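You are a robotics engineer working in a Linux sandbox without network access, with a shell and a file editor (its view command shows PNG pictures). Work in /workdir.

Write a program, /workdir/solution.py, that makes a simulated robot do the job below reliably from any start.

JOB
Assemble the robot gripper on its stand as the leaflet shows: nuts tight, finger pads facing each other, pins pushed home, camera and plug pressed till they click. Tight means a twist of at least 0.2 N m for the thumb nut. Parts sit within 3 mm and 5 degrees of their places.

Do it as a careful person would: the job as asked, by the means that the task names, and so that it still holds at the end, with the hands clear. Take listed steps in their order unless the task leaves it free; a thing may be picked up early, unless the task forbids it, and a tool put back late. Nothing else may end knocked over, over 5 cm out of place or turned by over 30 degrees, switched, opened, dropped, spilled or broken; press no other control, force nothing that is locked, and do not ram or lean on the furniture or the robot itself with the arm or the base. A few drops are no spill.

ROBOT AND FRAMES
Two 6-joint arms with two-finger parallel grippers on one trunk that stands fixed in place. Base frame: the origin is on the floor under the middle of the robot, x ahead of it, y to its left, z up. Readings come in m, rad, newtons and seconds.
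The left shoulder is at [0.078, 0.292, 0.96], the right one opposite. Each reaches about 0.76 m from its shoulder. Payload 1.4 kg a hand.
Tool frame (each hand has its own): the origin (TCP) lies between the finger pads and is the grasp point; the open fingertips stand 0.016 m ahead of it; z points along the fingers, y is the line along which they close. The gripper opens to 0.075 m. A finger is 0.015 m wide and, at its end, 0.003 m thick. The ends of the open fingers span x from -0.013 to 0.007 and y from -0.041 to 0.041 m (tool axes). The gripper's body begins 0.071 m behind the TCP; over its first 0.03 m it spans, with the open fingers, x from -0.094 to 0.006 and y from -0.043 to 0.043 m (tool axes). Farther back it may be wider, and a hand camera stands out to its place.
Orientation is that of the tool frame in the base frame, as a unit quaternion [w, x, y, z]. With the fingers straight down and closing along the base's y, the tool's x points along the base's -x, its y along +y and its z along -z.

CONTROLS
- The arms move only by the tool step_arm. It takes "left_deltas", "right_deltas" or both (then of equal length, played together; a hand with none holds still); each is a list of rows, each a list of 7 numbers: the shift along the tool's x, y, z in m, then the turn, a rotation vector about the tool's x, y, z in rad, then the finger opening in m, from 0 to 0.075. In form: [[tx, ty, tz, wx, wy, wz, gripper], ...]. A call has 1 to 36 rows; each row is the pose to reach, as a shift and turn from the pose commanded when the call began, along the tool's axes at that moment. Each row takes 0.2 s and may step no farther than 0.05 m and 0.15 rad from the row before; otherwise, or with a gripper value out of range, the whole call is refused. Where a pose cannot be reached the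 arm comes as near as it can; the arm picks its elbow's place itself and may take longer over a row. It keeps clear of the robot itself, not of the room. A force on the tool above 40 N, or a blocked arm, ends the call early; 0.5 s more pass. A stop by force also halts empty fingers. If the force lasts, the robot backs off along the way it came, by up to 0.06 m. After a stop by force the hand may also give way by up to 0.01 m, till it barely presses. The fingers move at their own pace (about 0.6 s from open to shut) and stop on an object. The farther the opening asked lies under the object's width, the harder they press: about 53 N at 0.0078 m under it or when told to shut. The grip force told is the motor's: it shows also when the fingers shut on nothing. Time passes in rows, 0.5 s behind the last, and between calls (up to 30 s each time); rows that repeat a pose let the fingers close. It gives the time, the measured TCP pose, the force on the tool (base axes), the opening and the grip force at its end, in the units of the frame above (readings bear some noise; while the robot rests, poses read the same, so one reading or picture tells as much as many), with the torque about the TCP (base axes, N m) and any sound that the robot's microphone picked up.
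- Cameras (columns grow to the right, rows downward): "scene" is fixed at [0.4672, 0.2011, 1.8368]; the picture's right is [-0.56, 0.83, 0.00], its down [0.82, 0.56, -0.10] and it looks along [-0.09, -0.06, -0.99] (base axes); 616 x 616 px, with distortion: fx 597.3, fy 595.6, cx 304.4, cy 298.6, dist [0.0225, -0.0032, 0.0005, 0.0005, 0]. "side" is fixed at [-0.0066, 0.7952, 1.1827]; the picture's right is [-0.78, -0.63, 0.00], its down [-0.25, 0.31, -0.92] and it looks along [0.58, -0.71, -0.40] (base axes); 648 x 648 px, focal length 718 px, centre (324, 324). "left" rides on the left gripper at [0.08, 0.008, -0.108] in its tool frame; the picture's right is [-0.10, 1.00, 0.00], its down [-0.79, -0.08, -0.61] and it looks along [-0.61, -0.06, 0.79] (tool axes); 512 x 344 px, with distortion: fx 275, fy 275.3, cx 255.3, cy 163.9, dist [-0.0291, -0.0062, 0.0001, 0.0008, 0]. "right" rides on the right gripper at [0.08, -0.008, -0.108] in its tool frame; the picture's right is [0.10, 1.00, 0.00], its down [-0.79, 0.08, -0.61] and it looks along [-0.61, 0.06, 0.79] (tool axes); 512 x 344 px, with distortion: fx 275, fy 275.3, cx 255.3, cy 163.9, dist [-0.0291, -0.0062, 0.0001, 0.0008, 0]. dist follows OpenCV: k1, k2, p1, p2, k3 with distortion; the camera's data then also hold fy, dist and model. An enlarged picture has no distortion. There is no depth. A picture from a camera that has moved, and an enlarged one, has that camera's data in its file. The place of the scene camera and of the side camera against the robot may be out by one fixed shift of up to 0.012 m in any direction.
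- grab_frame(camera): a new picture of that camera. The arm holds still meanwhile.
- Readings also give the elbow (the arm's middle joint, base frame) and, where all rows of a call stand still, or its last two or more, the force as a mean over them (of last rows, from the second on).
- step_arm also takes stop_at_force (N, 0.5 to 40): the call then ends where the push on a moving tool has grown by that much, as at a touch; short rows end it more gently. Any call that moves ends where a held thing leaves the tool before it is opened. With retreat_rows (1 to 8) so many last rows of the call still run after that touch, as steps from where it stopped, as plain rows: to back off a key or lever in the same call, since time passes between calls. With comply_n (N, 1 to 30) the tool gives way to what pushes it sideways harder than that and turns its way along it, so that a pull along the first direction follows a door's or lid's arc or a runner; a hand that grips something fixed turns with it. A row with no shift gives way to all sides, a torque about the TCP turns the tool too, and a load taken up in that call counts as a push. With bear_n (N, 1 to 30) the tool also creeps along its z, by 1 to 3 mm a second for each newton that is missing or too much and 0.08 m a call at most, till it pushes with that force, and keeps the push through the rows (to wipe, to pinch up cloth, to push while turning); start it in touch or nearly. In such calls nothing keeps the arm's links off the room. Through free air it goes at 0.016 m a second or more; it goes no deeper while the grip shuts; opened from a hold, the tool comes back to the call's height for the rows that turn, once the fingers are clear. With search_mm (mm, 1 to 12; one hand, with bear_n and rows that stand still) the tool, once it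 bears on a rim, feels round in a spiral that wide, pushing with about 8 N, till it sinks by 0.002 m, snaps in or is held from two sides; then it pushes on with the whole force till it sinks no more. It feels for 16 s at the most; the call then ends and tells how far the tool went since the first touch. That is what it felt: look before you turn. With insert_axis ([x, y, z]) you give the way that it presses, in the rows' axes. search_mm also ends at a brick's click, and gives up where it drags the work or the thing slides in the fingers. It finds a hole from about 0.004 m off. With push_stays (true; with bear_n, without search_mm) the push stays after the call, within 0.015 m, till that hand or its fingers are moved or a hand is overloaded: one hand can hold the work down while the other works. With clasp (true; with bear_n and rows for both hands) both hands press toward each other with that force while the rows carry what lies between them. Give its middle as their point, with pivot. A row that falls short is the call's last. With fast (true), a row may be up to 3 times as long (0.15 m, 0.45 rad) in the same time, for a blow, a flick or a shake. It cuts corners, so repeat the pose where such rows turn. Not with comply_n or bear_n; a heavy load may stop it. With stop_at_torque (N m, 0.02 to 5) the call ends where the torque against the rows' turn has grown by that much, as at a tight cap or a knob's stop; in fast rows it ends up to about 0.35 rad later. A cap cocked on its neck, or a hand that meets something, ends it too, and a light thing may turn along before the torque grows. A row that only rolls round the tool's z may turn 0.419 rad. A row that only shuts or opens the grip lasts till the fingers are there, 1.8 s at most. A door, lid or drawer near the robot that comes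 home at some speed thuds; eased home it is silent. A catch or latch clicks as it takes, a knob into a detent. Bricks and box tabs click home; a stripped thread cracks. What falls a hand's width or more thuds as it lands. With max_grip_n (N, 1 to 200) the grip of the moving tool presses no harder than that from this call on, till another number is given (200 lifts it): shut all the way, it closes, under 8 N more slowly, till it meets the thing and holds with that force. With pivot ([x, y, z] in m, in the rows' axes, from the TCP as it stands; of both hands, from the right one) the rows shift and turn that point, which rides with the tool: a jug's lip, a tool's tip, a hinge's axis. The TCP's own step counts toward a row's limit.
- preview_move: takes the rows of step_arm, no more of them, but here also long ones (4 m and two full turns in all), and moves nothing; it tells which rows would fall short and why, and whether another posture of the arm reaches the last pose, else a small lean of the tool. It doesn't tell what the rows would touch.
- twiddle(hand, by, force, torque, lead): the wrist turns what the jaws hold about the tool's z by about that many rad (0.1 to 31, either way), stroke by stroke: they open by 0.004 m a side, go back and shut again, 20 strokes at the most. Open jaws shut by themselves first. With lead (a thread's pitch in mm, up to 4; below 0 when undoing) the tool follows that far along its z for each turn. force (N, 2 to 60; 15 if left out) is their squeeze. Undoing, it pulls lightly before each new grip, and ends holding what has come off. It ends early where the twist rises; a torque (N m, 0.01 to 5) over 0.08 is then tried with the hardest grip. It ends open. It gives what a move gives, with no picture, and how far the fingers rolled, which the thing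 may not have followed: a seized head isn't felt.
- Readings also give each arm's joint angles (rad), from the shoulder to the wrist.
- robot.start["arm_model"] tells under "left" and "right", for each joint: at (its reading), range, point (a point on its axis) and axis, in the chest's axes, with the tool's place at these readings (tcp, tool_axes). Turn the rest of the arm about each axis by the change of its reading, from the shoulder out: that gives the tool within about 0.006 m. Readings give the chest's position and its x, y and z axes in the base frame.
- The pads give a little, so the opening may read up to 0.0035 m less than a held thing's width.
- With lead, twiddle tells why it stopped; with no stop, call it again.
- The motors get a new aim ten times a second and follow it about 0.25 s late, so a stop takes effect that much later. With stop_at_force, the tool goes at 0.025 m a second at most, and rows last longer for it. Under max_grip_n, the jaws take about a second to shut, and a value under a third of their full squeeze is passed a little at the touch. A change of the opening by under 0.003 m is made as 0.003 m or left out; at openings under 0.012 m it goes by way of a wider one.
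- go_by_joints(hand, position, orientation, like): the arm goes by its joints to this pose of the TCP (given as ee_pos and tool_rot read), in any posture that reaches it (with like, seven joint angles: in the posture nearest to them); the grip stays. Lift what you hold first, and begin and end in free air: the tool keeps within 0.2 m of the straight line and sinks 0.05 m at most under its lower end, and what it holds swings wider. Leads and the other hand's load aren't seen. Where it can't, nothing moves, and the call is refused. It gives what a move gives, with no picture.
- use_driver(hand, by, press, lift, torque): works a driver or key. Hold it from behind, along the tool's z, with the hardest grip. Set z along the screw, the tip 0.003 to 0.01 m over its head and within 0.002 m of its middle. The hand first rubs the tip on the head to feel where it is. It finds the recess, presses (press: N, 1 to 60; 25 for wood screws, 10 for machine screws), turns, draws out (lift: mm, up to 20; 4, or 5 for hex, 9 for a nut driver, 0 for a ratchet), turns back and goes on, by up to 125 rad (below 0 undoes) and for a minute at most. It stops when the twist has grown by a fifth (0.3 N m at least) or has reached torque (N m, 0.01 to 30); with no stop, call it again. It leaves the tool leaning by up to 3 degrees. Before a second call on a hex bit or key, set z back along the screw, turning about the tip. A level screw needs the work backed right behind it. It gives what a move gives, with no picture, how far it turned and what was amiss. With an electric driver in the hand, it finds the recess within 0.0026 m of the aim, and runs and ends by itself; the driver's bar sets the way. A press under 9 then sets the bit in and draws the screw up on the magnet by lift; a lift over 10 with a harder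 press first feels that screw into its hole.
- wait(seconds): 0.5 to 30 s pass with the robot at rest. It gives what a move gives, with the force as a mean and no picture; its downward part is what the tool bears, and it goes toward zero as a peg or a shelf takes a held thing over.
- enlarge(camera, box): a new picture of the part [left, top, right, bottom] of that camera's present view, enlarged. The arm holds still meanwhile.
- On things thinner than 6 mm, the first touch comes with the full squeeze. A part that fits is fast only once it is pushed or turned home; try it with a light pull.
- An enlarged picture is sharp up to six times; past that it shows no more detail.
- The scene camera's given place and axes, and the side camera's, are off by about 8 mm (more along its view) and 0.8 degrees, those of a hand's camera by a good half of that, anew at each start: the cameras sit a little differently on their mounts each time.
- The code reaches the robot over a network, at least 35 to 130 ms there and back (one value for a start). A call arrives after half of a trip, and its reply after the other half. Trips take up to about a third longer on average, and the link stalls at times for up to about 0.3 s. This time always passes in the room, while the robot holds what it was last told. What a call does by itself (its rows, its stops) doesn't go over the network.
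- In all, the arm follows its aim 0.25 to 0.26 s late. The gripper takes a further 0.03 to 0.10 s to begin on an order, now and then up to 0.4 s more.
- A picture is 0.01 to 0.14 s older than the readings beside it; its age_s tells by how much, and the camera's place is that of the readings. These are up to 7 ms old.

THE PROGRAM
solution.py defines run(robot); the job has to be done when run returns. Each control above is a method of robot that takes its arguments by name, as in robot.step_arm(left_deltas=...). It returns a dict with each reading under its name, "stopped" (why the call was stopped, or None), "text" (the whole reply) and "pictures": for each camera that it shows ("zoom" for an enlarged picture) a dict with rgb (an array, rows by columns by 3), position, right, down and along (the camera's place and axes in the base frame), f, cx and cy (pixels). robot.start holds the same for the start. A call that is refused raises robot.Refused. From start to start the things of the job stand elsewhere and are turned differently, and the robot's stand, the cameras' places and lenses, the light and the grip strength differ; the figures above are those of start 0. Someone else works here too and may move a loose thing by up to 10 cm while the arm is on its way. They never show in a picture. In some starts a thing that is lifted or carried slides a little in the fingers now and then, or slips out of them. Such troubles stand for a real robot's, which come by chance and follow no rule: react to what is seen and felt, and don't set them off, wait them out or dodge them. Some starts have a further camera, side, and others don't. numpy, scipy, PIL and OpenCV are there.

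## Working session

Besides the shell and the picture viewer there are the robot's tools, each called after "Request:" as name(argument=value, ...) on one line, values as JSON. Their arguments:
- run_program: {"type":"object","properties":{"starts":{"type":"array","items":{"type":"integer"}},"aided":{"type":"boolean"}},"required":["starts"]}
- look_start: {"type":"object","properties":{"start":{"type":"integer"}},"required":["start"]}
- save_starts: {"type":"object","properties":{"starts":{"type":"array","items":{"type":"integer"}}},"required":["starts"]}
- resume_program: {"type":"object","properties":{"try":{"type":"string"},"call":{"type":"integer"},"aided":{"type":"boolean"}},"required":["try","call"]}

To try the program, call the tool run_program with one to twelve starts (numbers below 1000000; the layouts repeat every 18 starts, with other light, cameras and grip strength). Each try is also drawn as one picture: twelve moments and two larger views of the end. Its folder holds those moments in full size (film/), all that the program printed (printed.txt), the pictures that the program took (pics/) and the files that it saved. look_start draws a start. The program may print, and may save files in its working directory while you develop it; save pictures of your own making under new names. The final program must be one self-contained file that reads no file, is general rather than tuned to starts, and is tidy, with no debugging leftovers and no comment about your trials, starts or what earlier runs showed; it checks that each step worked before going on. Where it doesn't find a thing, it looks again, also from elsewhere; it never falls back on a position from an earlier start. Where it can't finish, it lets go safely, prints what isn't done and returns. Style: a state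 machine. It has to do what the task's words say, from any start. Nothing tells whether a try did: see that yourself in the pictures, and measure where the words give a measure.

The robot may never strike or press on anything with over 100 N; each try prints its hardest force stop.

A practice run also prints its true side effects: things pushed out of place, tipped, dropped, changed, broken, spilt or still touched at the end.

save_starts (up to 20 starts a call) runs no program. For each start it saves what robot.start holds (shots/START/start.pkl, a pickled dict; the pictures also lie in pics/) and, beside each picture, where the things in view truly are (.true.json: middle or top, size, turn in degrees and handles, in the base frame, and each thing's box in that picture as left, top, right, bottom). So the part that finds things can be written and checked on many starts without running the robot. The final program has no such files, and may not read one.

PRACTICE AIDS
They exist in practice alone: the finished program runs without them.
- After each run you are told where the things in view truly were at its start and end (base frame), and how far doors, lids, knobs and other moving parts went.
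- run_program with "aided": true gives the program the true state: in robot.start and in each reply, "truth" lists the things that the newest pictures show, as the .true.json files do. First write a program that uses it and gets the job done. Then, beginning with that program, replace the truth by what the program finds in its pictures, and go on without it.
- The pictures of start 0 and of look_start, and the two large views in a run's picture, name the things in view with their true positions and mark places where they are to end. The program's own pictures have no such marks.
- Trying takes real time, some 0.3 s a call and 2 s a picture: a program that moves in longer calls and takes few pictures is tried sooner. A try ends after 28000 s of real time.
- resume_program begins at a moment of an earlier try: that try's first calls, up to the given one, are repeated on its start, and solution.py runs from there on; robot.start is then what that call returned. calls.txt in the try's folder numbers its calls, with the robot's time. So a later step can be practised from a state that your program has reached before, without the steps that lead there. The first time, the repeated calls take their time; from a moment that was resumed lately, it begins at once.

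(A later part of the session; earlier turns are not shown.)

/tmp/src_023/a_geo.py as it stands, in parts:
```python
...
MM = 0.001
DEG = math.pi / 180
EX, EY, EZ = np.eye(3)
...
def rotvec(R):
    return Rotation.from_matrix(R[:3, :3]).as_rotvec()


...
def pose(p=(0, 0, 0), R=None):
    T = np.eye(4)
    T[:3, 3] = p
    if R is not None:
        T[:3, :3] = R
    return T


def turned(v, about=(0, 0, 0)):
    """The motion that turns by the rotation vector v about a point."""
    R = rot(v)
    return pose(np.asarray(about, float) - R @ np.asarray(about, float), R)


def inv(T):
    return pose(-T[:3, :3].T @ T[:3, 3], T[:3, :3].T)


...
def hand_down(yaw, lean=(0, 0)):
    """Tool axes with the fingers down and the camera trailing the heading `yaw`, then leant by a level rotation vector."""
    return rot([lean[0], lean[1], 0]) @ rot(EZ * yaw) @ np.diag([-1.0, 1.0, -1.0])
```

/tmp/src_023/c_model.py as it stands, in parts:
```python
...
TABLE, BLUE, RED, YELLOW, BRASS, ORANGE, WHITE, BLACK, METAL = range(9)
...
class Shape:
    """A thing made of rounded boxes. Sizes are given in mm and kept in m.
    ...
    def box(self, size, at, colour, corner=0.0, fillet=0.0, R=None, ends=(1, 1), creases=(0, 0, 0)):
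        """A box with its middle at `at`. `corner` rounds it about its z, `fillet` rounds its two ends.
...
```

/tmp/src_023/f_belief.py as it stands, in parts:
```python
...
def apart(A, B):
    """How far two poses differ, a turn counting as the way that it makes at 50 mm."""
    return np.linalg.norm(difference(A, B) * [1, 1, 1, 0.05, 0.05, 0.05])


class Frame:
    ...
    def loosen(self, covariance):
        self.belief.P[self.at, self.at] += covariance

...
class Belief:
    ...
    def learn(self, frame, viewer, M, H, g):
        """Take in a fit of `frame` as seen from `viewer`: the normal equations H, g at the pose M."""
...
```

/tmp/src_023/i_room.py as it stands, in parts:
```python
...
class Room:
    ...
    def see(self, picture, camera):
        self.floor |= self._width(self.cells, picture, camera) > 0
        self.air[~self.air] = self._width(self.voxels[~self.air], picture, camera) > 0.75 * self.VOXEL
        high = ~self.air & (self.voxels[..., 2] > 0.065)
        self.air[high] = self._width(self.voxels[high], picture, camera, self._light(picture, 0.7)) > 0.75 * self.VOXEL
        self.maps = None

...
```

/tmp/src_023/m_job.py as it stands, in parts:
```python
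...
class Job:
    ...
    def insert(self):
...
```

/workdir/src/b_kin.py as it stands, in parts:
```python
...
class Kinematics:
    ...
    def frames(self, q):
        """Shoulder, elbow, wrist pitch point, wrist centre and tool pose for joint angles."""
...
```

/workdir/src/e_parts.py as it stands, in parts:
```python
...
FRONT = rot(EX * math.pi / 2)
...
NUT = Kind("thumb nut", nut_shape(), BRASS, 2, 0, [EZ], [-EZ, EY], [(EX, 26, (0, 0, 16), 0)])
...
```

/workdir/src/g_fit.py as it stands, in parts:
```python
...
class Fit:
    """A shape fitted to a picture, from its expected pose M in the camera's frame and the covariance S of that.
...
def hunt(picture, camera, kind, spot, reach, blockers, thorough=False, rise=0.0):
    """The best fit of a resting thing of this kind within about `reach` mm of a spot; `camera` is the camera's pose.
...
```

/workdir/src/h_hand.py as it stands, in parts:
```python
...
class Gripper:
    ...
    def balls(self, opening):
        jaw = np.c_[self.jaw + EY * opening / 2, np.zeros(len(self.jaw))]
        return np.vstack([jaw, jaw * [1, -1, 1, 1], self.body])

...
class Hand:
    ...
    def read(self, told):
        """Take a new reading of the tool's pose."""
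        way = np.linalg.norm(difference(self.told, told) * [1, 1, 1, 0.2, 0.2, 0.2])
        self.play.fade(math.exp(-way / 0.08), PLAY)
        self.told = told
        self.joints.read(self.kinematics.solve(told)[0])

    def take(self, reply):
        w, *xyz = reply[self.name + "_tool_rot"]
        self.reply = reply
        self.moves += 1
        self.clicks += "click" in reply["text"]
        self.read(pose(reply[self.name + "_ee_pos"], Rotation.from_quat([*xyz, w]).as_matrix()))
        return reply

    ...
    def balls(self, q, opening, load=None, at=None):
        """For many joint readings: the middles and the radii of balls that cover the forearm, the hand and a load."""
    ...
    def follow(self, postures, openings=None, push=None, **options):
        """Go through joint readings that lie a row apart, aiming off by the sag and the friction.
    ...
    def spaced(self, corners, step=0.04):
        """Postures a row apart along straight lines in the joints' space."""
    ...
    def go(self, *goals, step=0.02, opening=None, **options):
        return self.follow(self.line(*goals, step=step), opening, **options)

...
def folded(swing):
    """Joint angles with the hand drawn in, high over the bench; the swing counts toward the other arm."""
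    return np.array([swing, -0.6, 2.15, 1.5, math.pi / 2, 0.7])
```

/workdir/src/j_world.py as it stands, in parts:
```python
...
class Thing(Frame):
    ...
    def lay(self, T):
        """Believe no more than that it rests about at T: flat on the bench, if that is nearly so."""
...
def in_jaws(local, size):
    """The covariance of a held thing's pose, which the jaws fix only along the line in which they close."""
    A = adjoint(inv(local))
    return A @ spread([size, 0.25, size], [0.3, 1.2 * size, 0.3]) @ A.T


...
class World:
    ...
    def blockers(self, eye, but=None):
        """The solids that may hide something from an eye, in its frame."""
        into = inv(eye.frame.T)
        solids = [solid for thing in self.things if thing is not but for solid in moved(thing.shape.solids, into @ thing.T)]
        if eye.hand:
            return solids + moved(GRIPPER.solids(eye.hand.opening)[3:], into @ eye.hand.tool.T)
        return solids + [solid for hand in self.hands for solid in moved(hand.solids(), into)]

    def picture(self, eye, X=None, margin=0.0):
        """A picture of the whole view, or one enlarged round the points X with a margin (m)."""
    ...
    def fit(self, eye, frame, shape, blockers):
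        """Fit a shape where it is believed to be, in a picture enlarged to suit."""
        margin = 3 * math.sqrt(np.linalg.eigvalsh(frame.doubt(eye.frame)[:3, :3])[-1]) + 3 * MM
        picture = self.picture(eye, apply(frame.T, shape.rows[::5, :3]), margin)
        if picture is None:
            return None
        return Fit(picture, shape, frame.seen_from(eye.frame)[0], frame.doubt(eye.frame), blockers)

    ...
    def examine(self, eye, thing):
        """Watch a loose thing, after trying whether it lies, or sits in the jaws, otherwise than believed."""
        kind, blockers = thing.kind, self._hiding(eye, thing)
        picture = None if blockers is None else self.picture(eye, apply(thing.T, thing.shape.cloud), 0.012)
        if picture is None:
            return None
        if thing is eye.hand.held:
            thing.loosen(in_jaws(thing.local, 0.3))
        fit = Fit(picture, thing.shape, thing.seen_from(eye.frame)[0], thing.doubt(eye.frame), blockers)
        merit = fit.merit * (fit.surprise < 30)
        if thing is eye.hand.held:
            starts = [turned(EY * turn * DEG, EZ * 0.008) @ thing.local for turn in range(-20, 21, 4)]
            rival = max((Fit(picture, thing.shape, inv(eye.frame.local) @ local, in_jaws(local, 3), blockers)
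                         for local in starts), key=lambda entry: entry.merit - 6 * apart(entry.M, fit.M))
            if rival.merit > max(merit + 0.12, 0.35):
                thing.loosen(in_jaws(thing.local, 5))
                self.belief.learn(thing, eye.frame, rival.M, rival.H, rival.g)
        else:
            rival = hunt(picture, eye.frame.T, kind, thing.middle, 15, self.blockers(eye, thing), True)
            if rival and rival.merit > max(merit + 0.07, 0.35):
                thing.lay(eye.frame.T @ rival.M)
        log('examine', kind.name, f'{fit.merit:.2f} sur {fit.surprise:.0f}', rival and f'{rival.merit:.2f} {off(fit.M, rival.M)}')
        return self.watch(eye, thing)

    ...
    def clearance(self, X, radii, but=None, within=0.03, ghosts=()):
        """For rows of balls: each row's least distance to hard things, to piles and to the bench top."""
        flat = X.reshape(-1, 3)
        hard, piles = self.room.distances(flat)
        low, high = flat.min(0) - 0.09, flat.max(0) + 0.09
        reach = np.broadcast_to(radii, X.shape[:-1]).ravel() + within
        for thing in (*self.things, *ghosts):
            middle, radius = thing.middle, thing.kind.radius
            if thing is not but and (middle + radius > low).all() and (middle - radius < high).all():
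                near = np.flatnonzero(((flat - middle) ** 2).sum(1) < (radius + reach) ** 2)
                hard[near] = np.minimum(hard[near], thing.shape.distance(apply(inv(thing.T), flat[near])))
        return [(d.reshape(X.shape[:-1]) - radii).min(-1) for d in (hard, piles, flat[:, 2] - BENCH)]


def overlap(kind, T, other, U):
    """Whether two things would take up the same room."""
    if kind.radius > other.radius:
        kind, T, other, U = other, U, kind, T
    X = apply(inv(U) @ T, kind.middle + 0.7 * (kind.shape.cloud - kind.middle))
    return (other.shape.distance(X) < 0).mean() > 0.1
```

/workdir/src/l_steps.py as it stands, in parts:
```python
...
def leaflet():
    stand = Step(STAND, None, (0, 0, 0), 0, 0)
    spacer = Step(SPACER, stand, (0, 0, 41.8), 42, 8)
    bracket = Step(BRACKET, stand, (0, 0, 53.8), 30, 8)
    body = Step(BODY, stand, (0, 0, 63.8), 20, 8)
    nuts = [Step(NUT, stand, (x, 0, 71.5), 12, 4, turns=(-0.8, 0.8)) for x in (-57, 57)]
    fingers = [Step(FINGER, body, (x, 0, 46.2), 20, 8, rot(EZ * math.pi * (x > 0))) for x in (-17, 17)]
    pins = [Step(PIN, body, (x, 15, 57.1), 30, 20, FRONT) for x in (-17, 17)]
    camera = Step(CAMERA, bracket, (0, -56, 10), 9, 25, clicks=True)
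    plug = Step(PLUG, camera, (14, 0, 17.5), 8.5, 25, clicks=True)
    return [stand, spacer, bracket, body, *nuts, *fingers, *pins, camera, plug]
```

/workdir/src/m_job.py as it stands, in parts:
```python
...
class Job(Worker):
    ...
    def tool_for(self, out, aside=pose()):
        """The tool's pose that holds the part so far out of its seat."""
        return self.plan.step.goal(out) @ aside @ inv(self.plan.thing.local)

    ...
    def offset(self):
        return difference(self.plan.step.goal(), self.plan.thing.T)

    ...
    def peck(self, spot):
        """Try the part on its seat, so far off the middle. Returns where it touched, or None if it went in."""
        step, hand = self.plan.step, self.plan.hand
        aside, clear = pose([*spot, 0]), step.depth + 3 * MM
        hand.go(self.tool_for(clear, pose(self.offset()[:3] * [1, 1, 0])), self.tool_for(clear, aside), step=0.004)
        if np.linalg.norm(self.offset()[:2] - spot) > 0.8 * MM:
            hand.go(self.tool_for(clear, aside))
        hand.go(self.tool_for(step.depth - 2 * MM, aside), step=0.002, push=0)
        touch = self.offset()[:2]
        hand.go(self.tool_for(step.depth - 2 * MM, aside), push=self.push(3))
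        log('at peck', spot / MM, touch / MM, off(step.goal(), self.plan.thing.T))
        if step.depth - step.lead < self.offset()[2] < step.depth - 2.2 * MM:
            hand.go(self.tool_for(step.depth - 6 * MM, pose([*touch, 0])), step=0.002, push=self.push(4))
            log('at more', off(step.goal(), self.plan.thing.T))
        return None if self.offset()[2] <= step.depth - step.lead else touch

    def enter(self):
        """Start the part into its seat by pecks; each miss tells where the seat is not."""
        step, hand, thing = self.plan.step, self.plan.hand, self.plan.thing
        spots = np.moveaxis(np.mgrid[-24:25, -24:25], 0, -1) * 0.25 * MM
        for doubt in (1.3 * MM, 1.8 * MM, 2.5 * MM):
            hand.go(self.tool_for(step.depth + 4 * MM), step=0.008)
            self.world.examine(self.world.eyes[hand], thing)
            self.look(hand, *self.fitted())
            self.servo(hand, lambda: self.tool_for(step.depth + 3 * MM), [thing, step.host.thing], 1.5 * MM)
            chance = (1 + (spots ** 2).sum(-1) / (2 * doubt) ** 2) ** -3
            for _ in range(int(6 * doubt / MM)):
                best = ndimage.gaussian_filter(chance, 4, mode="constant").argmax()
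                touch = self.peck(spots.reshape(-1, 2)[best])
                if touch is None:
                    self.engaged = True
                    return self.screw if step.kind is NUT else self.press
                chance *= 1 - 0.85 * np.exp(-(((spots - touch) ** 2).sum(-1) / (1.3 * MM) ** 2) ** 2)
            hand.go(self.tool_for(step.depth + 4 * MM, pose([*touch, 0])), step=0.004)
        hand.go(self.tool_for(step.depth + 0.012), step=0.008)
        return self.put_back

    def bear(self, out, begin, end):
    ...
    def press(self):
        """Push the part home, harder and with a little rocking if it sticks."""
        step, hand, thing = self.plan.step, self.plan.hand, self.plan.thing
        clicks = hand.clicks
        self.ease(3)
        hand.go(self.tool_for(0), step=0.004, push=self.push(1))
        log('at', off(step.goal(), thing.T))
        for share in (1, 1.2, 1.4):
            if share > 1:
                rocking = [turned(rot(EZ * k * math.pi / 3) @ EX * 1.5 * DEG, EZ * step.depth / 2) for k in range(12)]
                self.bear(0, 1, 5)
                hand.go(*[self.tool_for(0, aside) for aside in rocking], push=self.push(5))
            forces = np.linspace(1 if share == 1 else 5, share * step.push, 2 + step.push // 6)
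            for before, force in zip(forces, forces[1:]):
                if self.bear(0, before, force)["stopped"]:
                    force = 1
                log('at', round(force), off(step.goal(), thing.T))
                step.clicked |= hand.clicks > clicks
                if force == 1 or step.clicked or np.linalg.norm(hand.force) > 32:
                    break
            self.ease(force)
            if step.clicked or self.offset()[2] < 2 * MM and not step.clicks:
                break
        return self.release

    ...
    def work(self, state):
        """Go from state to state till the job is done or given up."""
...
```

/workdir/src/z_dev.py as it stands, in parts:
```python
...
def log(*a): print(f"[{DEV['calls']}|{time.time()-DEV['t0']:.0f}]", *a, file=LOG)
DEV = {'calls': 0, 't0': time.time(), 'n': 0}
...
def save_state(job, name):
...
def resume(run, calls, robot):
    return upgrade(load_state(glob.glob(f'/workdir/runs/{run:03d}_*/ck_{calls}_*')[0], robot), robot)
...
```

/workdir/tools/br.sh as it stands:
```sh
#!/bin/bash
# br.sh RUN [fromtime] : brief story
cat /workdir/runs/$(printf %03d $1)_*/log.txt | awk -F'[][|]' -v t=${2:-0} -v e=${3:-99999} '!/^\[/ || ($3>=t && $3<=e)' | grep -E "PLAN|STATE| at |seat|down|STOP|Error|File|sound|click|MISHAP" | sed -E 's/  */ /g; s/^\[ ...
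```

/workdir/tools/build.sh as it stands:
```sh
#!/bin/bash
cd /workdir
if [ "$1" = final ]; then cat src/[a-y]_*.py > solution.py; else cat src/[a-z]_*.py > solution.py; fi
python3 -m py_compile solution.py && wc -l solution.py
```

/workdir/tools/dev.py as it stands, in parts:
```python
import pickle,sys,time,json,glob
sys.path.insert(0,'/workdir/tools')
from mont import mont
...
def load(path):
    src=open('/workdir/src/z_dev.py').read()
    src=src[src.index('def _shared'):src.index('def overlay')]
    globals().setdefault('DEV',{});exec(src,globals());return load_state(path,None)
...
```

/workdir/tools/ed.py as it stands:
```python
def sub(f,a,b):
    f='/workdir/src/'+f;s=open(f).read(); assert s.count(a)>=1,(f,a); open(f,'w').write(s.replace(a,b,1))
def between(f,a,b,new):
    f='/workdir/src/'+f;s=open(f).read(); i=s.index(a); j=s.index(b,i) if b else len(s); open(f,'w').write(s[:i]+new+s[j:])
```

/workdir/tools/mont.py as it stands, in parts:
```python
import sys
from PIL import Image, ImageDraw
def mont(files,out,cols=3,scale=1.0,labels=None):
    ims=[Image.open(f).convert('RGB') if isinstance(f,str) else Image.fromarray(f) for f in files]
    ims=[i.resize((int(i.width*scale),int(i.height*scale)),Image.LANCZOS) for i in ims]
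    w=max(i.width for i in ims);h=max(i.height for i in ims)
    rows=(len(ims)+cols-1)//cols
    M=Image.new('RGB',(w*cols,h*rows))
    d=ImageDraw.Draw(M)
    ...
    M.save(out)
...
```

View /workdir/v/a.png

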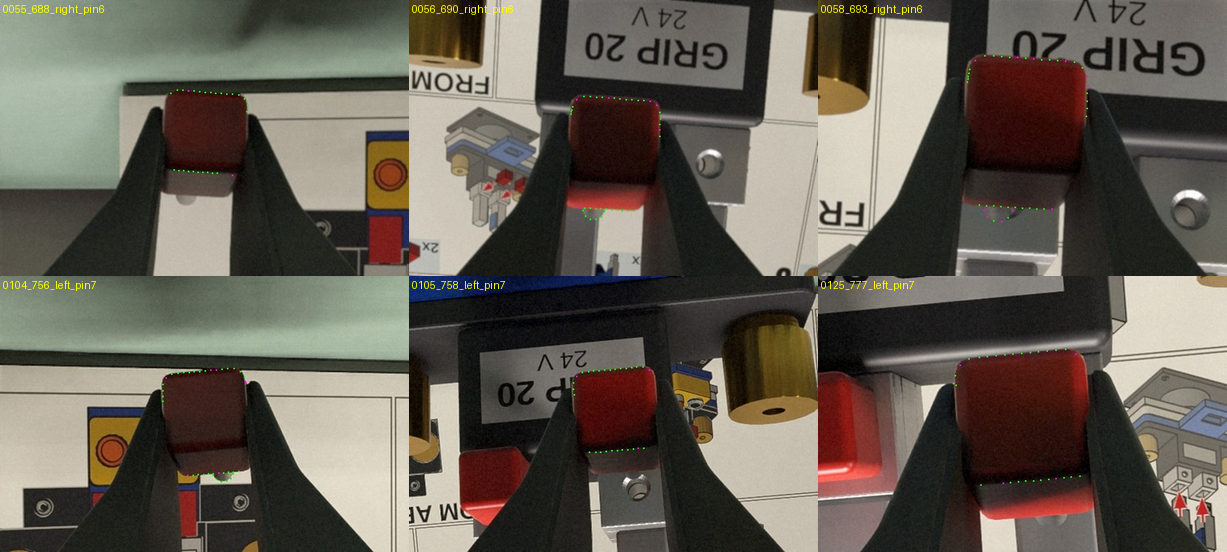

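```bash
cd /workdir; grep -h -B2 "out of reach" runs/028*/log.txt | sed 's/  */ /g' | cut -c1-330; cat > /tmp/e.py <<'EOF'
import sys; sys.path.insert(0,'/workdir/tools')
from ed import *
between('j_world.py','''        if thing is eye.hand.held:
            starts''','''        log('examine\'''','''        rival = None
        if thing is not eye.hand.held:
            rival = hunt(picture, eye.frame.T, kind, thing.middle, 15, self.blockers(eye, thing), True)
            if rival and rival.merit > max(merit + 0.07, 0.35):
                thing.lay(eye.frame.T @ rival.M)
        elif merit < 0.42:
            starts = [turned(EY * turn * DEG, EZ * 0.008) @ thing.local for turn in range(-20, 21, 4)]
            rival = max((Fit(picture, thing.shape, inv(eye.frame.local) @ local, in_jaws(local, 3), blockers)
                         for local in starts), key=lambda entry: entry.merit * entry.shown * (1 - 10 * apart(entry.M, fit.M)))
            if rival.merit > 0.35 and rival.merit * rival.shown > 1.35 * merit * fit.shown:
                thing.loosen(in_jaws(thing.local, 5))
                self.belief.learn(thing, eye.frame, rival.M, rival.H, rival.g)
''')
sub('e_parts.py',"Shape().box((15, 15, 22), (0, 0, 41), RED, fillet=2.5)","Shape().box((15, 15, 22), (0, 0, 41), RED, fillet=2.5)")
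sub('m_job.py',"""        return None if self.offset()[2] <= step.depth - step.lead else touch
""","""        return None if self.offset()[2] <= step.depth - step.lead else touch
""")
between('m_job.py','''                if touch is None:
''','''                chance *=''','''                if np.linalg.norm(self.offset()[:2] - spot) > 5 * MM:
                    return self.withdraw
                if self.offset()[2] <= step.depth - step.lead:
                    self.engaged = True
                    return self.screw if step.kind is NUT else self.press
''')
sub('m_job.py',"""                best = ndimage.gaussian_filter(chance, 4, mode="constant").argmax()
                touch = self.peck(spots.reshape(-1, 2)[best])
""","""                spot = spots.reshape(-1, 2)[ndimage.gaussian_filter(chance, 4, mode="constant").argmax()]
                touch = self.peck(spot)
""")
sub('m_job.py',"""        return None if self.offset()[2] <= step.depth - step.lead else touch
""","""        return touch
""")
sub('m_job.py',"Returns where it touched, or None if it went in.","Returns where it first touched.")
sub('m_job.py',"""        hand.go(self.tool_for(step.depth + 0.012), step=0.008)
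        return self.put_back
""","""        return self.withdraw

    def withdraw(self):
        \"\"\"Give up on this hold of the part; once it lies on the bench again it can be measured anew.\"\"\"
        step, hand = self.plan.step, self.plan.hand
        hand.go(self.tool_for(step.depth + 0.015, pose(self.offset()[:3] * [1, 1, 0])), step=0.005)
        return self.put_back
""")
sub('m_job.py',"""        if step.depth - step.lead < self.offset()[2] < step.depth - 2.2 * MM:""","""        if step.depth - step.lead < self.offset()[2] < step.depth - 2.2 * MM and np.linalg.norm(self.offset()[:2] - spot) < 5 * MM:""")
EOF
python3 /tmp/e.py; tools/build.sh; ls runs/028*/ | grep ck_
```

```text
[869|304] fit#187 left finger13 sup 0.63 like 0.94 shown 210 sur 0 z3.3 d [-0. -0.1 -0. -0. -0. -0. ] sd 0.3 0.3
[874|308] cand left 
[875|309] mv l 21 [ 259.7 -70.9 -235.8 -27.8 3. -144.2 75. ] F [-0.2, -0.5, 0.1] M [-0.04, -0.01, 0.0] o 74.6 0.2 left hand out of reach, approached as far as the arm can: row 11 (row 11: the arm would meet the robot's body; short by 0.01 m and 0.105 rad) stops so far: 2
--
[923|341] fit#224 left finger13 sup 0.61 like 0.94 shown 210 sur 0 z3.3 d [-0. -0.1 -0. -0. -0. -0. ] sd 0.2 0.3
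[926|344] cand left 
[927|346] mv l 21 [ 258. -65.9 -227.2 -27.7 1.3 -144.4 75. ] F [1.3, 1.4, 2.3] M [-0.04, -0.08, -0.04] o 74.6 0.0 left hand out of reach, approached as far as the arm can: row 18 (row 18: the arm would meet the robot's body; short by 0.014 m and 0.14 rad) stops so far: 2
2669 solution.py
ck_1178_choose.pkl
ck_1181_choose.pkl
ck_1387_choose.pkl
ck_1387_end.pkl
ck_576_choose.pkl
ck_585_choose.pkl
ck_606_choose.pkl
ck_665_choose.pkl
ck_732_choose.pkl
ck_822_choose.pkl
ck_876_choose.pkl
ck_928_choose.pkl
```

```bash
cd /workdir; export OMP_NUM_THREADS=1; cat > /tmp/t.py <<'EOF'
import sys; sys.path.insert(0,'/workdir/tools')
exec(open('/workdir/tools/dev.py').read())
job=load(glob.glob('/workdir/runs/028*/ck_876_*.pkl')[0]); w=job.world; h=w.hands[0]
f=open('/workdir/runs/028_start0/moves.pkl','rb')
while 1:
    try: m=pickle.load(f)
    except EOFError: break
    if m['call'] in (876,928):
        for q in (m['before'][1],):
            X,r=h.balls(q[None],0.075); X=X[0]
            print(q, h.kinematics.frames(q)[-1][:3], 'min x',X[(X[:,0]-r).argmin()], 'hand min x',X[:-8][(X[:-8,0]-r[:-8]).argmin()], 'wrist', h.kinematics.frames(q)[3])
EOF
python3 /tmp/t.py; python3 - <<'EOF'
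from PIL import Image
a=Image.open('/workdir/start0/pics/000_scene.png'); import glob
b=Image.open(sorted(glob.glob('/workdir/runs/028_start0/film/*'))[-1]); print(b.size)
im=Image.new('RGB',(616+b.size[0]*616//b.size[1],616)); im.paste(a,(0,0)); im.paste(b.resize((b.size[0]*616//b.size[1],616)),(616,0)); im.save('/workdir/v/a.png')
EOF
```

```text
[ 0.331 -0.635  2.181  1.504  1.567  0.734] [[-0.917 -0.389  0.086  0.141]
 [-0.393  0.919 -0.033  0.24 ]
 [-0.066 -0.065 -0.996  0.997]] min x [-0.062  0.352  1.169] hand min x [0.052 0.213 1.108] wrist [0.167 0.263 1.165]
[-0.535 -0.631  2.217  1.467  1.518  0.704] [[-0.326 -0.94   0.103  0.163]
 [-0.945  0.328 -0.     0.318]
 [-0.034 -0.097 -0.995  0.989]] min x [-0.052  0.241  1.17 ] hand min x [0.106 0.34  1.063] wrist [0.16  0.359 1.156]
(640, 400)
```

View /workdir/v/a.png

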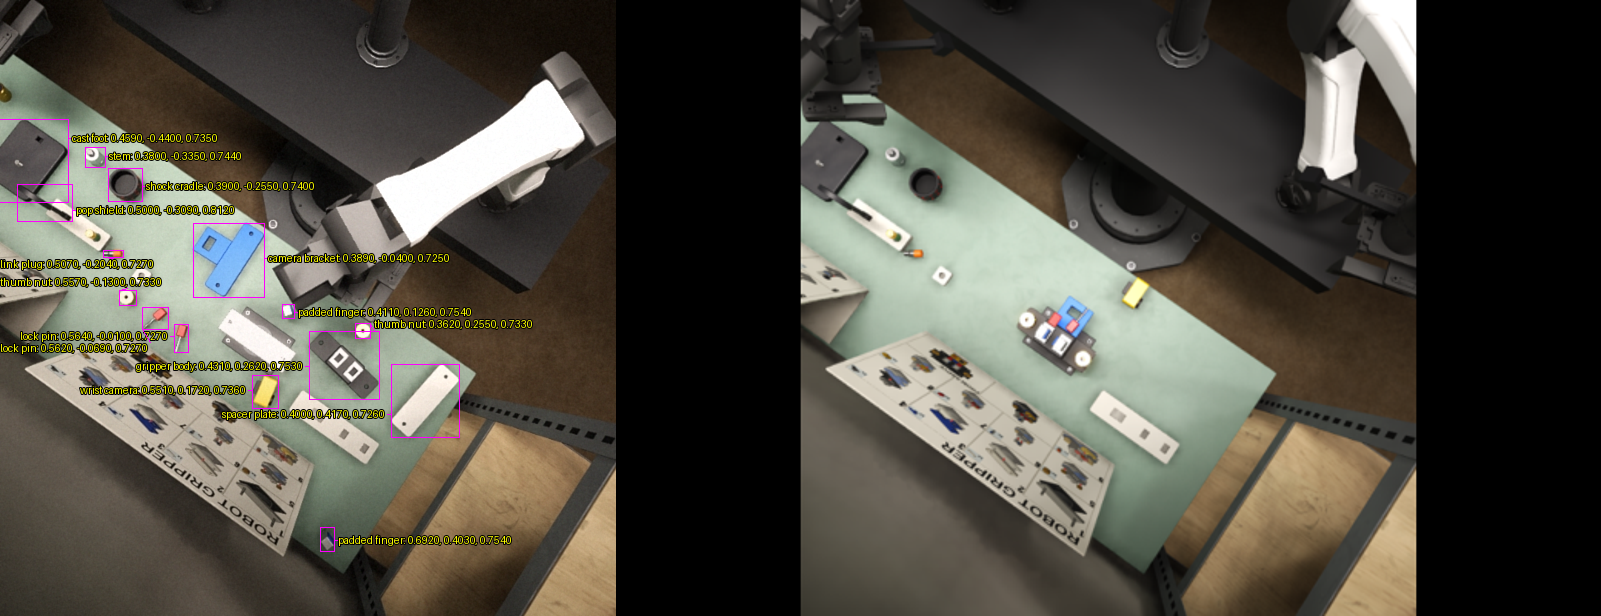

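```bash
cd /workdir; python3 - <<'EOF'
import sys; sys.path.insert(0,'/workdir/tools')
from ed import *
sub('h_hand.py',"[swing, -0.6, 2.15, 1.5, math.pi / 2, 0.7]","[swing, -0.48, 2.0, 1.46, math.pi / 2, 0.7]")
EOF
tools/build.sh
cat > exp.py <<'EOF'
job=resume(22,574,robot);w=job.world
w.room.see(w.picture(w.scene),w.scene.frame.T)
DEV['rec']=1
h=w.hands[1]; h.follow(h.spaced([h.q,folded(-1.05)]))
log('folded',h.kinematics.frames(folded(0))[-1][:3,3])
A=h.kinematics.frames(h.aim)[-1]
for y,z in ((-0.1,0.74),(-0.1,0.8),(-0.1,0.86),(-0.1,0.9),(-0.1,0.94),(-0.1,0.98),(-0.3,0.8),(-0.3,0.94),(-0.3,0.98),(-0.45,0.8),(-0.55,0.8)):
    Ts=[pose((0.34,y,1.0),hand_down(0))]+[pose((x,y,z),hand_down(0)) for x in np.arange(0.36,0.05,-0.01)]
    rows=[[*map(float,(inv(A)@T)[:3,3]),*map(float,rotvec(inv(A)@T)),0.02] for T in Ts]
    try:
        r=robot._r.preview_move(right_deltas=rows); DEV['calls']+=1; log('preview',y,z,r['text'][:330].replace('\n',' '))
    except Exception as e: log('preview',y,z,e)
job.steps[9].push=job.steps[8].push=8
DEV['until']=lambda j,s: j.mishaps>2 or s.__name__ in('put_back','regrip') or DEV['calls']>1300 or s.__name__=='find' and DEV['calls']>700
job.work(job.choose)
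save_state(job,'end')
EOF
```

```text
2669 solution.py
```

Request:
resume_program(try="022_start0", call=574)

```text
start 0: the program ran to its end; ended at 949 s after 332 calls; force stops 0; side effects: none; picture: runs/029_start0/film.png
truly, at the start (base frame, m): spacer plate middle [0.4, 0.417, 0.726], turned -7.0 degrees; camera bracket middle [0.389, -0.04, 0.725], turned 3.0 degrees; gripper body middle [0.431, 0.262, 0.753], turned -99.0 degrees; padded finger middle [0.411, 0.126, 0.754], turned 141.0 degrees; lock pin middle [0.564, -0.01, 0.727], turned -71.0 degrees; padded finger middle [0.692, 0.403, 0.754], turned 162.0 degrees; lock pin middle [0.562, -0.069, 0.727], turned -103.0 degrees; thumb nut middle [0.362, 0.255, 0.733], turned -11.0 degrees; thumb nut middle [0.557, -0.13, 0.733], turned 170.0 degrees; wrist camera middle [0.551, 0.172, 0.736], turned -168.0 degrees; link plug middle [0.507, -0.204, 0.727], turned 125.0 degrees; stem middle [0.38, -0.335, 0.744], turned -90.0 degrees; pop shield middle [0.5, -0.309, 0.812], turned -90.0 degrees; cast foot middle [0.459, -0.44, 0.735], turned -90.0 degrees; shock cradle middle [0.39, -0.255, 0.74], turned -90.0 degrees; microphone body middle [0.385, -0.645, 0.755], turned -90.0 degrees
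truly, at the end (base frame, m): spacer plate middle [0.485, 0.11, 0.768], turned 90.0 degrees; camera bracket middle [0.458, 0.11, 0.779], turned -90.0 degrees; gripper body middle [0.485, 0.11, 0.817], turned -90.0 degrees; padded finger middle [0.485, 0.125, 0.864], turned -90.0 degrees; lock pin middle [0.473, 0.093, 0.84], turned -90.0 degrees; padded finger middle [0.485, 0.094, 0.864], turned 90.0 degrees; lock pin middle [0.474, 0.127, 0.84], turned -90.0 degrees; thumb nut middle [0.485, 0.167, 0.805], turned -123.0 degrees; thumb nut middle [0.485, 0.053, 0.805], turned -134.0 degrees; wrist camera middle [0.429, 0.11, 0.795], turned -90.0 degrees; link plug middle [0.507, -0.204, 0.727], turned 125.0 degrees; leaflet middle [0.669, 0.11, 0.867], turned -90.0 degrees; stem middle [0.38, -0.335, 0.744], turned -90.0 degrees; battery middle [0.5, -0.243, 0.749], turned -90.0 degrees; shock cradle middle [0.39, -0.255, 0.74], turned -90.0 degrees; pop shield middle [0.5, -0.309, 0.812], turned -90.0 degrees
Not done: the wrist camera is not fitted.
Not done: the link plug is not fitted.
```

```bash
cd /workdir; grep -E "preview|folded" runs/029*/log.txt | cut -c1-260; tools/br.sh 29
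```

```text
[576|5] folded [ 0.205 -0.272  1.024]
[577|5] preview -0.1 0.74 right hand would fall short: row 12, 13, 14, 15, 16, 17, 18, 19, 20, 21, 22, 23, 24, 25, 26, 27, 28, 29, 30, 31, 32 (row 12: the arm would meet the robot's body; short by 0.004 m and 0.0 rad; no clear posture reaches the last pose fro
[578|6] preview -0.1 0.8 right hand would fall short: row 22, 23, 24, 25, 26, 27, 28, 29, 30, 31, 32 (row 22: the arm would meet the robot's body; short by 0.01 m and 0.0 rad; no clear posture reaches the last pose from here)
[579|6] preview -0.1 0.86 right hand would fall short: row 22, 23, 24, 25, 26, 27, 28, 29, 30, 31, 32 (row 22: the arm would meet the robot's body; short by 0.01 m and 0.0 rad; no clear posture reaches the last pose from here)
[580|6] preview -0.1 0.9 every row is in reach
[581|6] preview -0.1 0.94 every row is in reach
[582|6] preview -0.1 0.98 every row is in reach
[583|7] preview -0.3 0.8 right hand would fall short: row 18, 19, 20, 21, 22, 23, 24, 25, 26, 27, 28, 29, 30, 31, 32 (row 18: the arm would meet the robot's body; short by 0.013 m and 0.0 rad; no clear posture reaches the last pose from here)
[584|7] preview -0.3 0.94 right hand would fall short: row 21, 22, 23, 24, 25, 26, 27, 28, 29, 30, 31, 32 (row 21: the arm would meet the robot's body; short by 0.006 m and 0.0 rad; no clear posture reaches the last pose from here)
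[585|7] preview -0.3 0.98 right hand would fall short: row 26, 27, 28, 29, 30, 31, 32 (row 26: the arm would meet the robot's body; short by 0.012 m and 0.0 rad; no clear posture reaches the last pose from here)
[586|8] preview -0.45 0.8 right hand would fall short: row 22, 23, 24, 25, 26, 27, 28, 29, 30, 31, 32 (row 22: the arm would meet the robot's body; short by 0.01 m and 0.0 rad; no clear posture reaches the last pose from here)
[587|8] preview -0.55 0.8 every row is in reach

8 choose; find; 
17 choose; PLAN padded finger left 13.5 True take [0.63 0.09 -0.76] leave [-0.00 -0.64 -0.76] [0.48 0.09 0.83]; 21 take; carry; bring; 42 enter; peck [0. 0.] [0.09 0.72] [0.5 0.8 18.7 -0. -0.1 -0.2]; peck [0. -0.75] [-0.56 -0.44] [-0.1 -0.2 16.4 0.1 -0.1 -0.2]; more [0.2 -0.3 6. 0.2 -0.7 -0.3]; press; ease [0.1 -0.5 2.3 -0.1 -0.1 -0.]; [-0.9 0.1 -1.2 -0.1 0.2 -0.3]; 4 [0.3 0.1 -2.1 0.1 -0.2 -0.1]; 8 [1. -0.4 -2.3 -0.3 -0.3 -0.1]; ease [-0.1 -0.4 -0.5 -0.2 0. -0.]; release; 76 check; seat [-0. 0.1 -0.2 -0.2 -0.4 -0.1] 0.31; 
77 choose; PLAN lock pin left 1.8 True take [0.62 -0.15 -0.76] leave [0.64 -0.00 -0.76] [0.49 0.12 0.84]; 80 take; carry; bring; 102 enter; peck [0. 0.] [-1.01 -0.44] [-0.6 0.3 27.2 0.2 0.2 -0.3]; more [-1. 0.7 19.4 0.8 0.2 0.2]; press; ease [-0.7 -0.4 19.5 -0.1 -0.1 -0.3]; [-0.2 -0.5 0.7 -0. -0.1 -0.4]; 4 [-3.1 0.5 -1.3 -0. 0.5 -0.1]; 8 [-2.9 2. -2.3 0.5 0.3 -0.2]; ease [-0.5 -0.6 0.5 -0.2 -0. -0.5]; release; 132 check; seat [0. -0.1 3.4 0.4 0. 0.1] 0.92; seat [-0. -0.5 0.6 1.4 0.2 -0.2] 0.23; 
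140 choose; PLAN lock pin left 1.9 True take [0.60 0.21 -0.76] leave [0.64 -0.00 -0.76] [0.49 0.09 0.84]; 142 take; carry; bring; 163 enter; peck [0. 0.] [0.28 -0.16] [-0.5 0.7 28. 0.1 -0. -0.3]; peck [-0.75 0.25] [-1.10 -0.90] [-0.8 0.4 27.8 0.1 0. 0.1]; peck [0. 1.] [0.37 -1.21] [0.9 0.9 27.6 0.1 0.1 0.1]; more [-1.2 0.2 18.4 1. 0.5 0.3]; press; ease [-0.5 -0.7 17.2 0.1 0.1 0.3]; [-0. -0.8 0.1 -0. -0. -0.1]; 4 [-2.6 0.7 -1.8 0.4 0.3 -0.2]; 8 [-2.9 1.5 -2.9 0.6 0.3 -0.3]; ease [-0.6 -0.3 -0. -0.1 0. -0.1]; release; 203 check; seat [-0. -0.2 3.4 0.5 -0.2 0.2] 0.94; seat [-0. -0.5 0.9 1.4 0. 0.1] 0.23; 
211 choose; PLAN wrist camera left 5.5 False take [-0.00 -0.76 -0.64] leave [-0.32 -0.55 -0.76] [0.35 0.26 0.72]; 214 take; carry; set_down; down [0.9 1.7 0.1 0.7 -0.4 0.]; 
240 choose; PLAN wrist camera left 0.8 True take [0.25 0.43 -0.86] leave [0.49 -0.00 -0.86] [0.42 0.11 0.78]; 243 take; carry; bring; 265 enter; peck [0. 0.] [0.75 -0.57] [0.2 -0.8 6.2 -0.3 -0. -0.1]; more [0.1 -1. 0.2 -0.2 0.1 0.]; press; ease [0.2 0.1 0.8 0. 0. -0.1]; [0.3 -0.1 0.5 0.1 -0.1 -0.]; 6 [0.6 -0.7 -0.4 -0.2 -0. -0.2]; 11 [-0.2 -1.4 -1.2 0. -0.1 0.1]; 15 [-0.1 -2.5 -2.4 -0.7 0.1 -0.2]; 20 [-0.2 -4.4 -3.4 -0.7 0.1 -0.2]; 25 [-0.5 -5. -5.2 -1.1 0.2 -0.2]; ease [-0. 0.1 0. 0.1 0. -0.]; 10 [0.4 -1.8 -2.2 -0.6 -0. -0.]; 15 [-0. -2.4 -2.7 -0.6 -0. -0.1]; 20 [-0.6 -3.9 -3.9 -0.9 0.1 -0.]; 25 [-1.1 -5.2 -5.2 -1.2 0.2 -0.]; 30 [-2.5 -7.9 -8.5 -1.8 0.5 -0.1]; ease [-0.3 0.2 0.2 0.1 0.1 0.2]; 11 [-0.2 -2.6 -2.4 -0.6 -0. -0.]; 17 [-0.6 -3.7 -3.5 -0.9 0.1 -0.1]; 23 [0. -4.7 -4.2 -1. 0.2 -0.2]; 29 [-1.6 -7.6 -7.1 -1.6 0.4 -0.2]; 35 [-2.6 -9.9 -11.4 -2.1 0.5 -0.3]; ease [-0.3 0.1 0.5 0.3 -0. 0.2]; release; 378 check; seat [0.2 0.1 0.1 -0.2 0.1 0.1] 0.24; regrip; 
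```

```bash
cd /workdir; sed 's/  */ /g' runs/029_start0/log.txt | awk -F'[][|]' '($3>=270 && $3<=312)' | grep -vE "fit#" | cut -c1-220 | head -24; grep -hoE "\] o [0-9.]+ [0-9.]+ .+" runs/02[2-9]*/log.txt | sed -E 's/^\] o [0-9.]+ [0-9.]+ //; s/[0-9]+//g' | cut -c1-80 | sort | uniq -c | sort -rn | head -20
```

```text
[863|271] servo [ 2.8 0.6 2. -0.1 0.6 -0.1]
[864|272] mv l 1 [ 3.3 -3.3 0.3 0.4 0.8 -0. 0. ] F [-1.2, 0.8, 0.4] M [0.02, 0.02, 0.01] o 51.4 52.9 
[865|273] mv l 1 [-6.1 2.2 -3.8 -0.2 -1. -0.2 0. ] F [0.3, 0.4, -2.9] M [-0.01, -0.04, 0.02] o 51.4 52.5 
[867|274] servo [-0.4 -0.7 -0.8 0.2 0. 0.1]
[868|274] mv l 2 [ 0.7 -4.3 -0.4 0.4 0.2 0.1 0. ] F [2.6, -1.2, -1.9] M [0.01, 0.04, -0.01] o 51.4 52.3 
[869|275] mv l 1 [ 3.3 1.7 3.1 -0.5 0.5 0.5 0. ] F [-0.9, 1.3, 0.9] M [0.01, 0.06, -0.01] o 51.4 52.9 
[870|276] mv l 3 [ 4.4 -0.9 4.8 0.4 0.2 -0.1 0. ] F [0.3, -0.6, -0.2] M [0.04, 0.08, -0.03] o 51.4 52.6 
[871|278] mv l 1 [ 9.2 4.5 0.1 -0.9 1.6 0.3 0. ] F [1.1, 0.0, 1.6] M [-0.05, 0.08, -0.02] o 51.4 53.1 
[871|278] at peck [0. 0.] [ 0.758 -0.572] [ 0.2 -0.8 6.2 -0.3 -0. -0.1]
[872|280] mv l 2 [11.1 1.9 8. -0.6 1.5 0.4 0. ] F [0.0, 0.2, 2.9] M [0.02, 0.01, -0.06] o 51.4 52.7 
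[872|280] at more [ 0.1 -1. 0.2 -0.2 0.1 0. ]
[872|280] STATE press
[873|281] mv l 2 [-14.9 -2.4 -1.3 1. -2.6 -0.7 0. ] F [-1.1, -0.8, 0.8] M [0.01, 0.03, 0.01] o 51.4 52.7 
[873|281] at ease [ 0.2 0.1 0.8 0. 0. -0.1]
[874|283] mv l 1 [ 2.4 -1.7 0.2 0.1 0.3 -0. 0. ] F [0.0, -0.6, 2.0] M [0.02, 0.0, 0.01] o 51.4 53.0 
[874|283] at [ 0.3 -0.1 0.5 0.1 -0.1 -0. ]
[875|286] mv l 6 [21. 7.3 4.5 -1.3 4. 1. 0. ] F [-0.6, -0.5, 6.0] M [0.02, -0.09, -0.01] o 51.4 52.5 
[875|286] at 6 [ 0.6 -0.7 -0.4 -0.2 -0. -0.2]
[876|290] mv l 6 [19.6 9.8 4.7 -1.6 3.4 0.5 0. ] F [-0.7, 0.9, 8.5] M [0.03, -0.04, -0.08] o 51.4 53.1 
[876|290] at 11 [-0.2 -1.4 -1.2 0. -0.1 0.1]
[877|293] mv l 5 [22.7 6.7 6. -1.1 4.5 1.3 0. ] F [1.4, -1.3, 13.8] M [0.08, -0.07, -0.01] o 51.4 53.1 
[877|293] at 15 [-0.1 -2.5 -2.4 -0.7 0.1 -0.2]
[878|297] mv l 6 [16.8 5.8 2.8 -1.2 2.7 0.4 0. ] F [-1.5, 0.7, 17.1] M [-0.02, -0.08, -0.02] o 51.4 52.5 
[878|297] at 20 [-0.2 -4.4 -3.4 -0.7 0.1 -0.2]
    906  
    155  stops so far: 
      3 STOP stopped in row  (right hand): the arm was blocked; the commanded pose is no
      3  left hand out of reach, approached as far as the arm can: row  (row : the arm w
      2 STOP stopped in row  (right hand): the torque grew by the amount asked; the comm
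      2 STOP stopped in row  (left hand): the torque grew by the amount asked; the comma
      2 STOP stopped in row  (left hand): the arm was blocked; the commanded pose is now
      2  the left tool went since the first touch: [., -., .]
      2  right hand out of reach, approached as far as the arm can: row  (row : the arm 
      1 STOP stopped in row  (left hand): it sank and bears again, or is held from two s
      1  the left tool went since the first touch: [., -., -.]
      1  the left tool went since the first touch: [-., -., .]
      1  right hand out of reach, approached as far as the arm can: row  (row : joint  a
      1  left hand out of reach, approached as far as the arm can: row  (row : joint  at
      1  heard: snap
```

```bash
cd /workdir; grep -h -A1 -B3 "heard" runs/02[2-9]*/log.txt | sed 's/  */ /g' | cut -c1-170;  grep -l heard runs/*/log.txt
```

```text
[877|293] at 15 [-0.1 -2.5 -2.4 -0.7 0.1 -0.2]
[878|297] mv l 6 [16.8 5.8 2.8 -1.2 2.7 0.4 0. ] F [-1.5, 0.7, 17.1] M [-0.02, -0.08, -0.02] o 51.4 52.5 
[878|297] at 20 [-0.2 -4.4 -3.4 -0.7 0.1 -0.2]
[879|300] mv l 6 [17.6 7.9 5.8 -1.3 3.7 0.7 0. ] F [-3.3, 1.2, 19.1] M [-0.2, -0.63, -0.07] o 51.4 53.1 heard: snap
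[879|300] at 25 [-0.5 -5. -5.2 -1.1 0.2 -0.2]
runs/029_start0/log.txt
```

```bash
cd /workdir; python3 - <<'EOF'
import sys; sys.path.insert(0,'/workdir/tools')
from ed import *
sub('h_hand.py','''self.clicks += "click" in reply["text"]''','''self.clicks += "snap" in reply["text"] or "click" in reply["text"]''')
sub('j_world.py',"""        low, high = flat.min(0) - 0.09""","""        hard = np.minimum(hard, to_trunk(flat))
        low, high = flat.min(0) - 0.09""")
sub('j_world.py',"""def overlap(""",'''def to_trunk(X):
    """How far points are from the slab that carries the arms and from the arms' feet."""
    x, y, z = X[:, 0], np.abs(X[:, 1]), X[:, 2]
    slab = np.maximum(np.maximum(x - 0.16, y - 0.45), z - 0.89)
    return np.minimum(slab, np.maximum(np.hypot(x - 0.06, y - 0.3) - 0.06, z - 0.99))


def overlap(''')
sub('l_steps.py',"30, 20, FRONT","30, 11, FRONT")
sub('l_steps.py',"9, 25, clicks","9, 28, clicks")
sub('l_steps.py',"8.5, 25, clicks","8.5, 28, clicks")
sub('m_job.py',"for share in (1, 1.2, 1.4):","for share in (1, 1.15, 1.3):")
EOF
sed -i 's/sound|click/heard/' tools/br.sh tools/sh.sh
tools/build.sh
cat > exp.py <<'EOF'
job=resume(22,574,robot);w=job.world
w.room.see(w.picture(w.scene),w.scene.frame.T)
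DEV['rec']=1
h=w.hands[1]; h.follow(h.spaced([h.q,folded(-1.05)]))
DEV['until']=lambda j,s: j.mishaps>2 or s.__name__ in('put_back','regrip') or DEV['calls']>1300 or s.__name__=='find' and DEV['calls']>700
job.work(job.choose)
save_state(job,'end')
EOF
```

```text
2677 solution.py
```

Request:
resume_program(try="022_start0", call=574)

```text
start 0: the program ran to its end; ended at 1038 s after 434 calls; force stops 0; side effects: grip plug on the floor; picture: runs/030_start0/film.png
truly, at the start (base frame, m): spacer plate middle [0.4, 0.417, 0.726], turned -7.0 degrees; camera bracket middle [0.389, -0.04, 0.725], turned 3.0 degrees; gripper body middle [0.431, 0.262, 0.753], turned -99.0 degrees; padded finger middle [0.411, 0.126, 0.754], turned 141.0 degrees; lock pin middle [0.564, -0.01, 0.727], turned -71.0 degrees; padded finger middle [0.692, 0.403, 0.754], turned 162.0 degrees; lock pin middle [0.562, -0.069, 0.727], turned -103.0 degrees; thumb nut middle [0.362, 0.255, 0.733], turned -11.0 degrees; thumb nut middle [0.557, -0.13, 0.733], turned 170.0 degrees; wrist camera middle [0.551, 0.172, 0.736], turned -168.0 degrees; link plug middle [0.507, -0.204, 0.727], turned 125.0 degrees; stem middle [0.38, -0.335, 0.744], turned -90.0 degrees; pop shield middle [0.5, -0.309, 0.812], turned -90.0 degrees; cast foot middle [0.459, -0.44, 0.735], turned -90.0 degrees; shock cradle middle [0.39, -0.255, 0.74], turned -90.0 degrees; microphone body middle [0.385, -0.645, 0.755], turned -90.0 degrees
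truly, at the end (base frame, m): spacer plate middle [0.485, 0.11, 0.768], turned 90.0 degrees; camera bracket middle [0.458, 0.11, 0.779], turned -90.0 degrees; gripper body middle [0.485, 0.11, 0.817], turned -90.0 degrees; padded finger middle [0.485, 0.125, 0.864], turned -90.0 degrees; lock pin middle [0.474, 0.127, 0.84], turned -90.0 degrees; padded finger middle [0.485, 0.094, 0.864], turned 90.0 degrees; lock pin middle [0.474, 0.093, 0.84], turned -90.0 degrees; thumb nut middle [0.485, 0.167, 0.805], turned -123.0 degrees; thumb nut middle [0.485, 0.053, 0.805], turned -134.0 degrees; wrist camera middle [0.429, 0.11, 0.796], turned -90.0 degrees; link plug middle [0.254, 0.34, 0.008], turned 128.0 degrees; leaflet middle [0.669, 0.11, 0.867], turned -90.0 degrees; battery middle [0.5, -0.243, 0.749], turned -90.0 degrees; shock cradle middle [0.39, -0.255, 0.74], turned -90.0 degrees; pop shield middle [0.5, -0.309, 0.812], turned -90.0 degrees; water bottle middle [0.48, 0.7, 0.95], turned -90.0 degrees
Not done: the link plug is not fitted.
```

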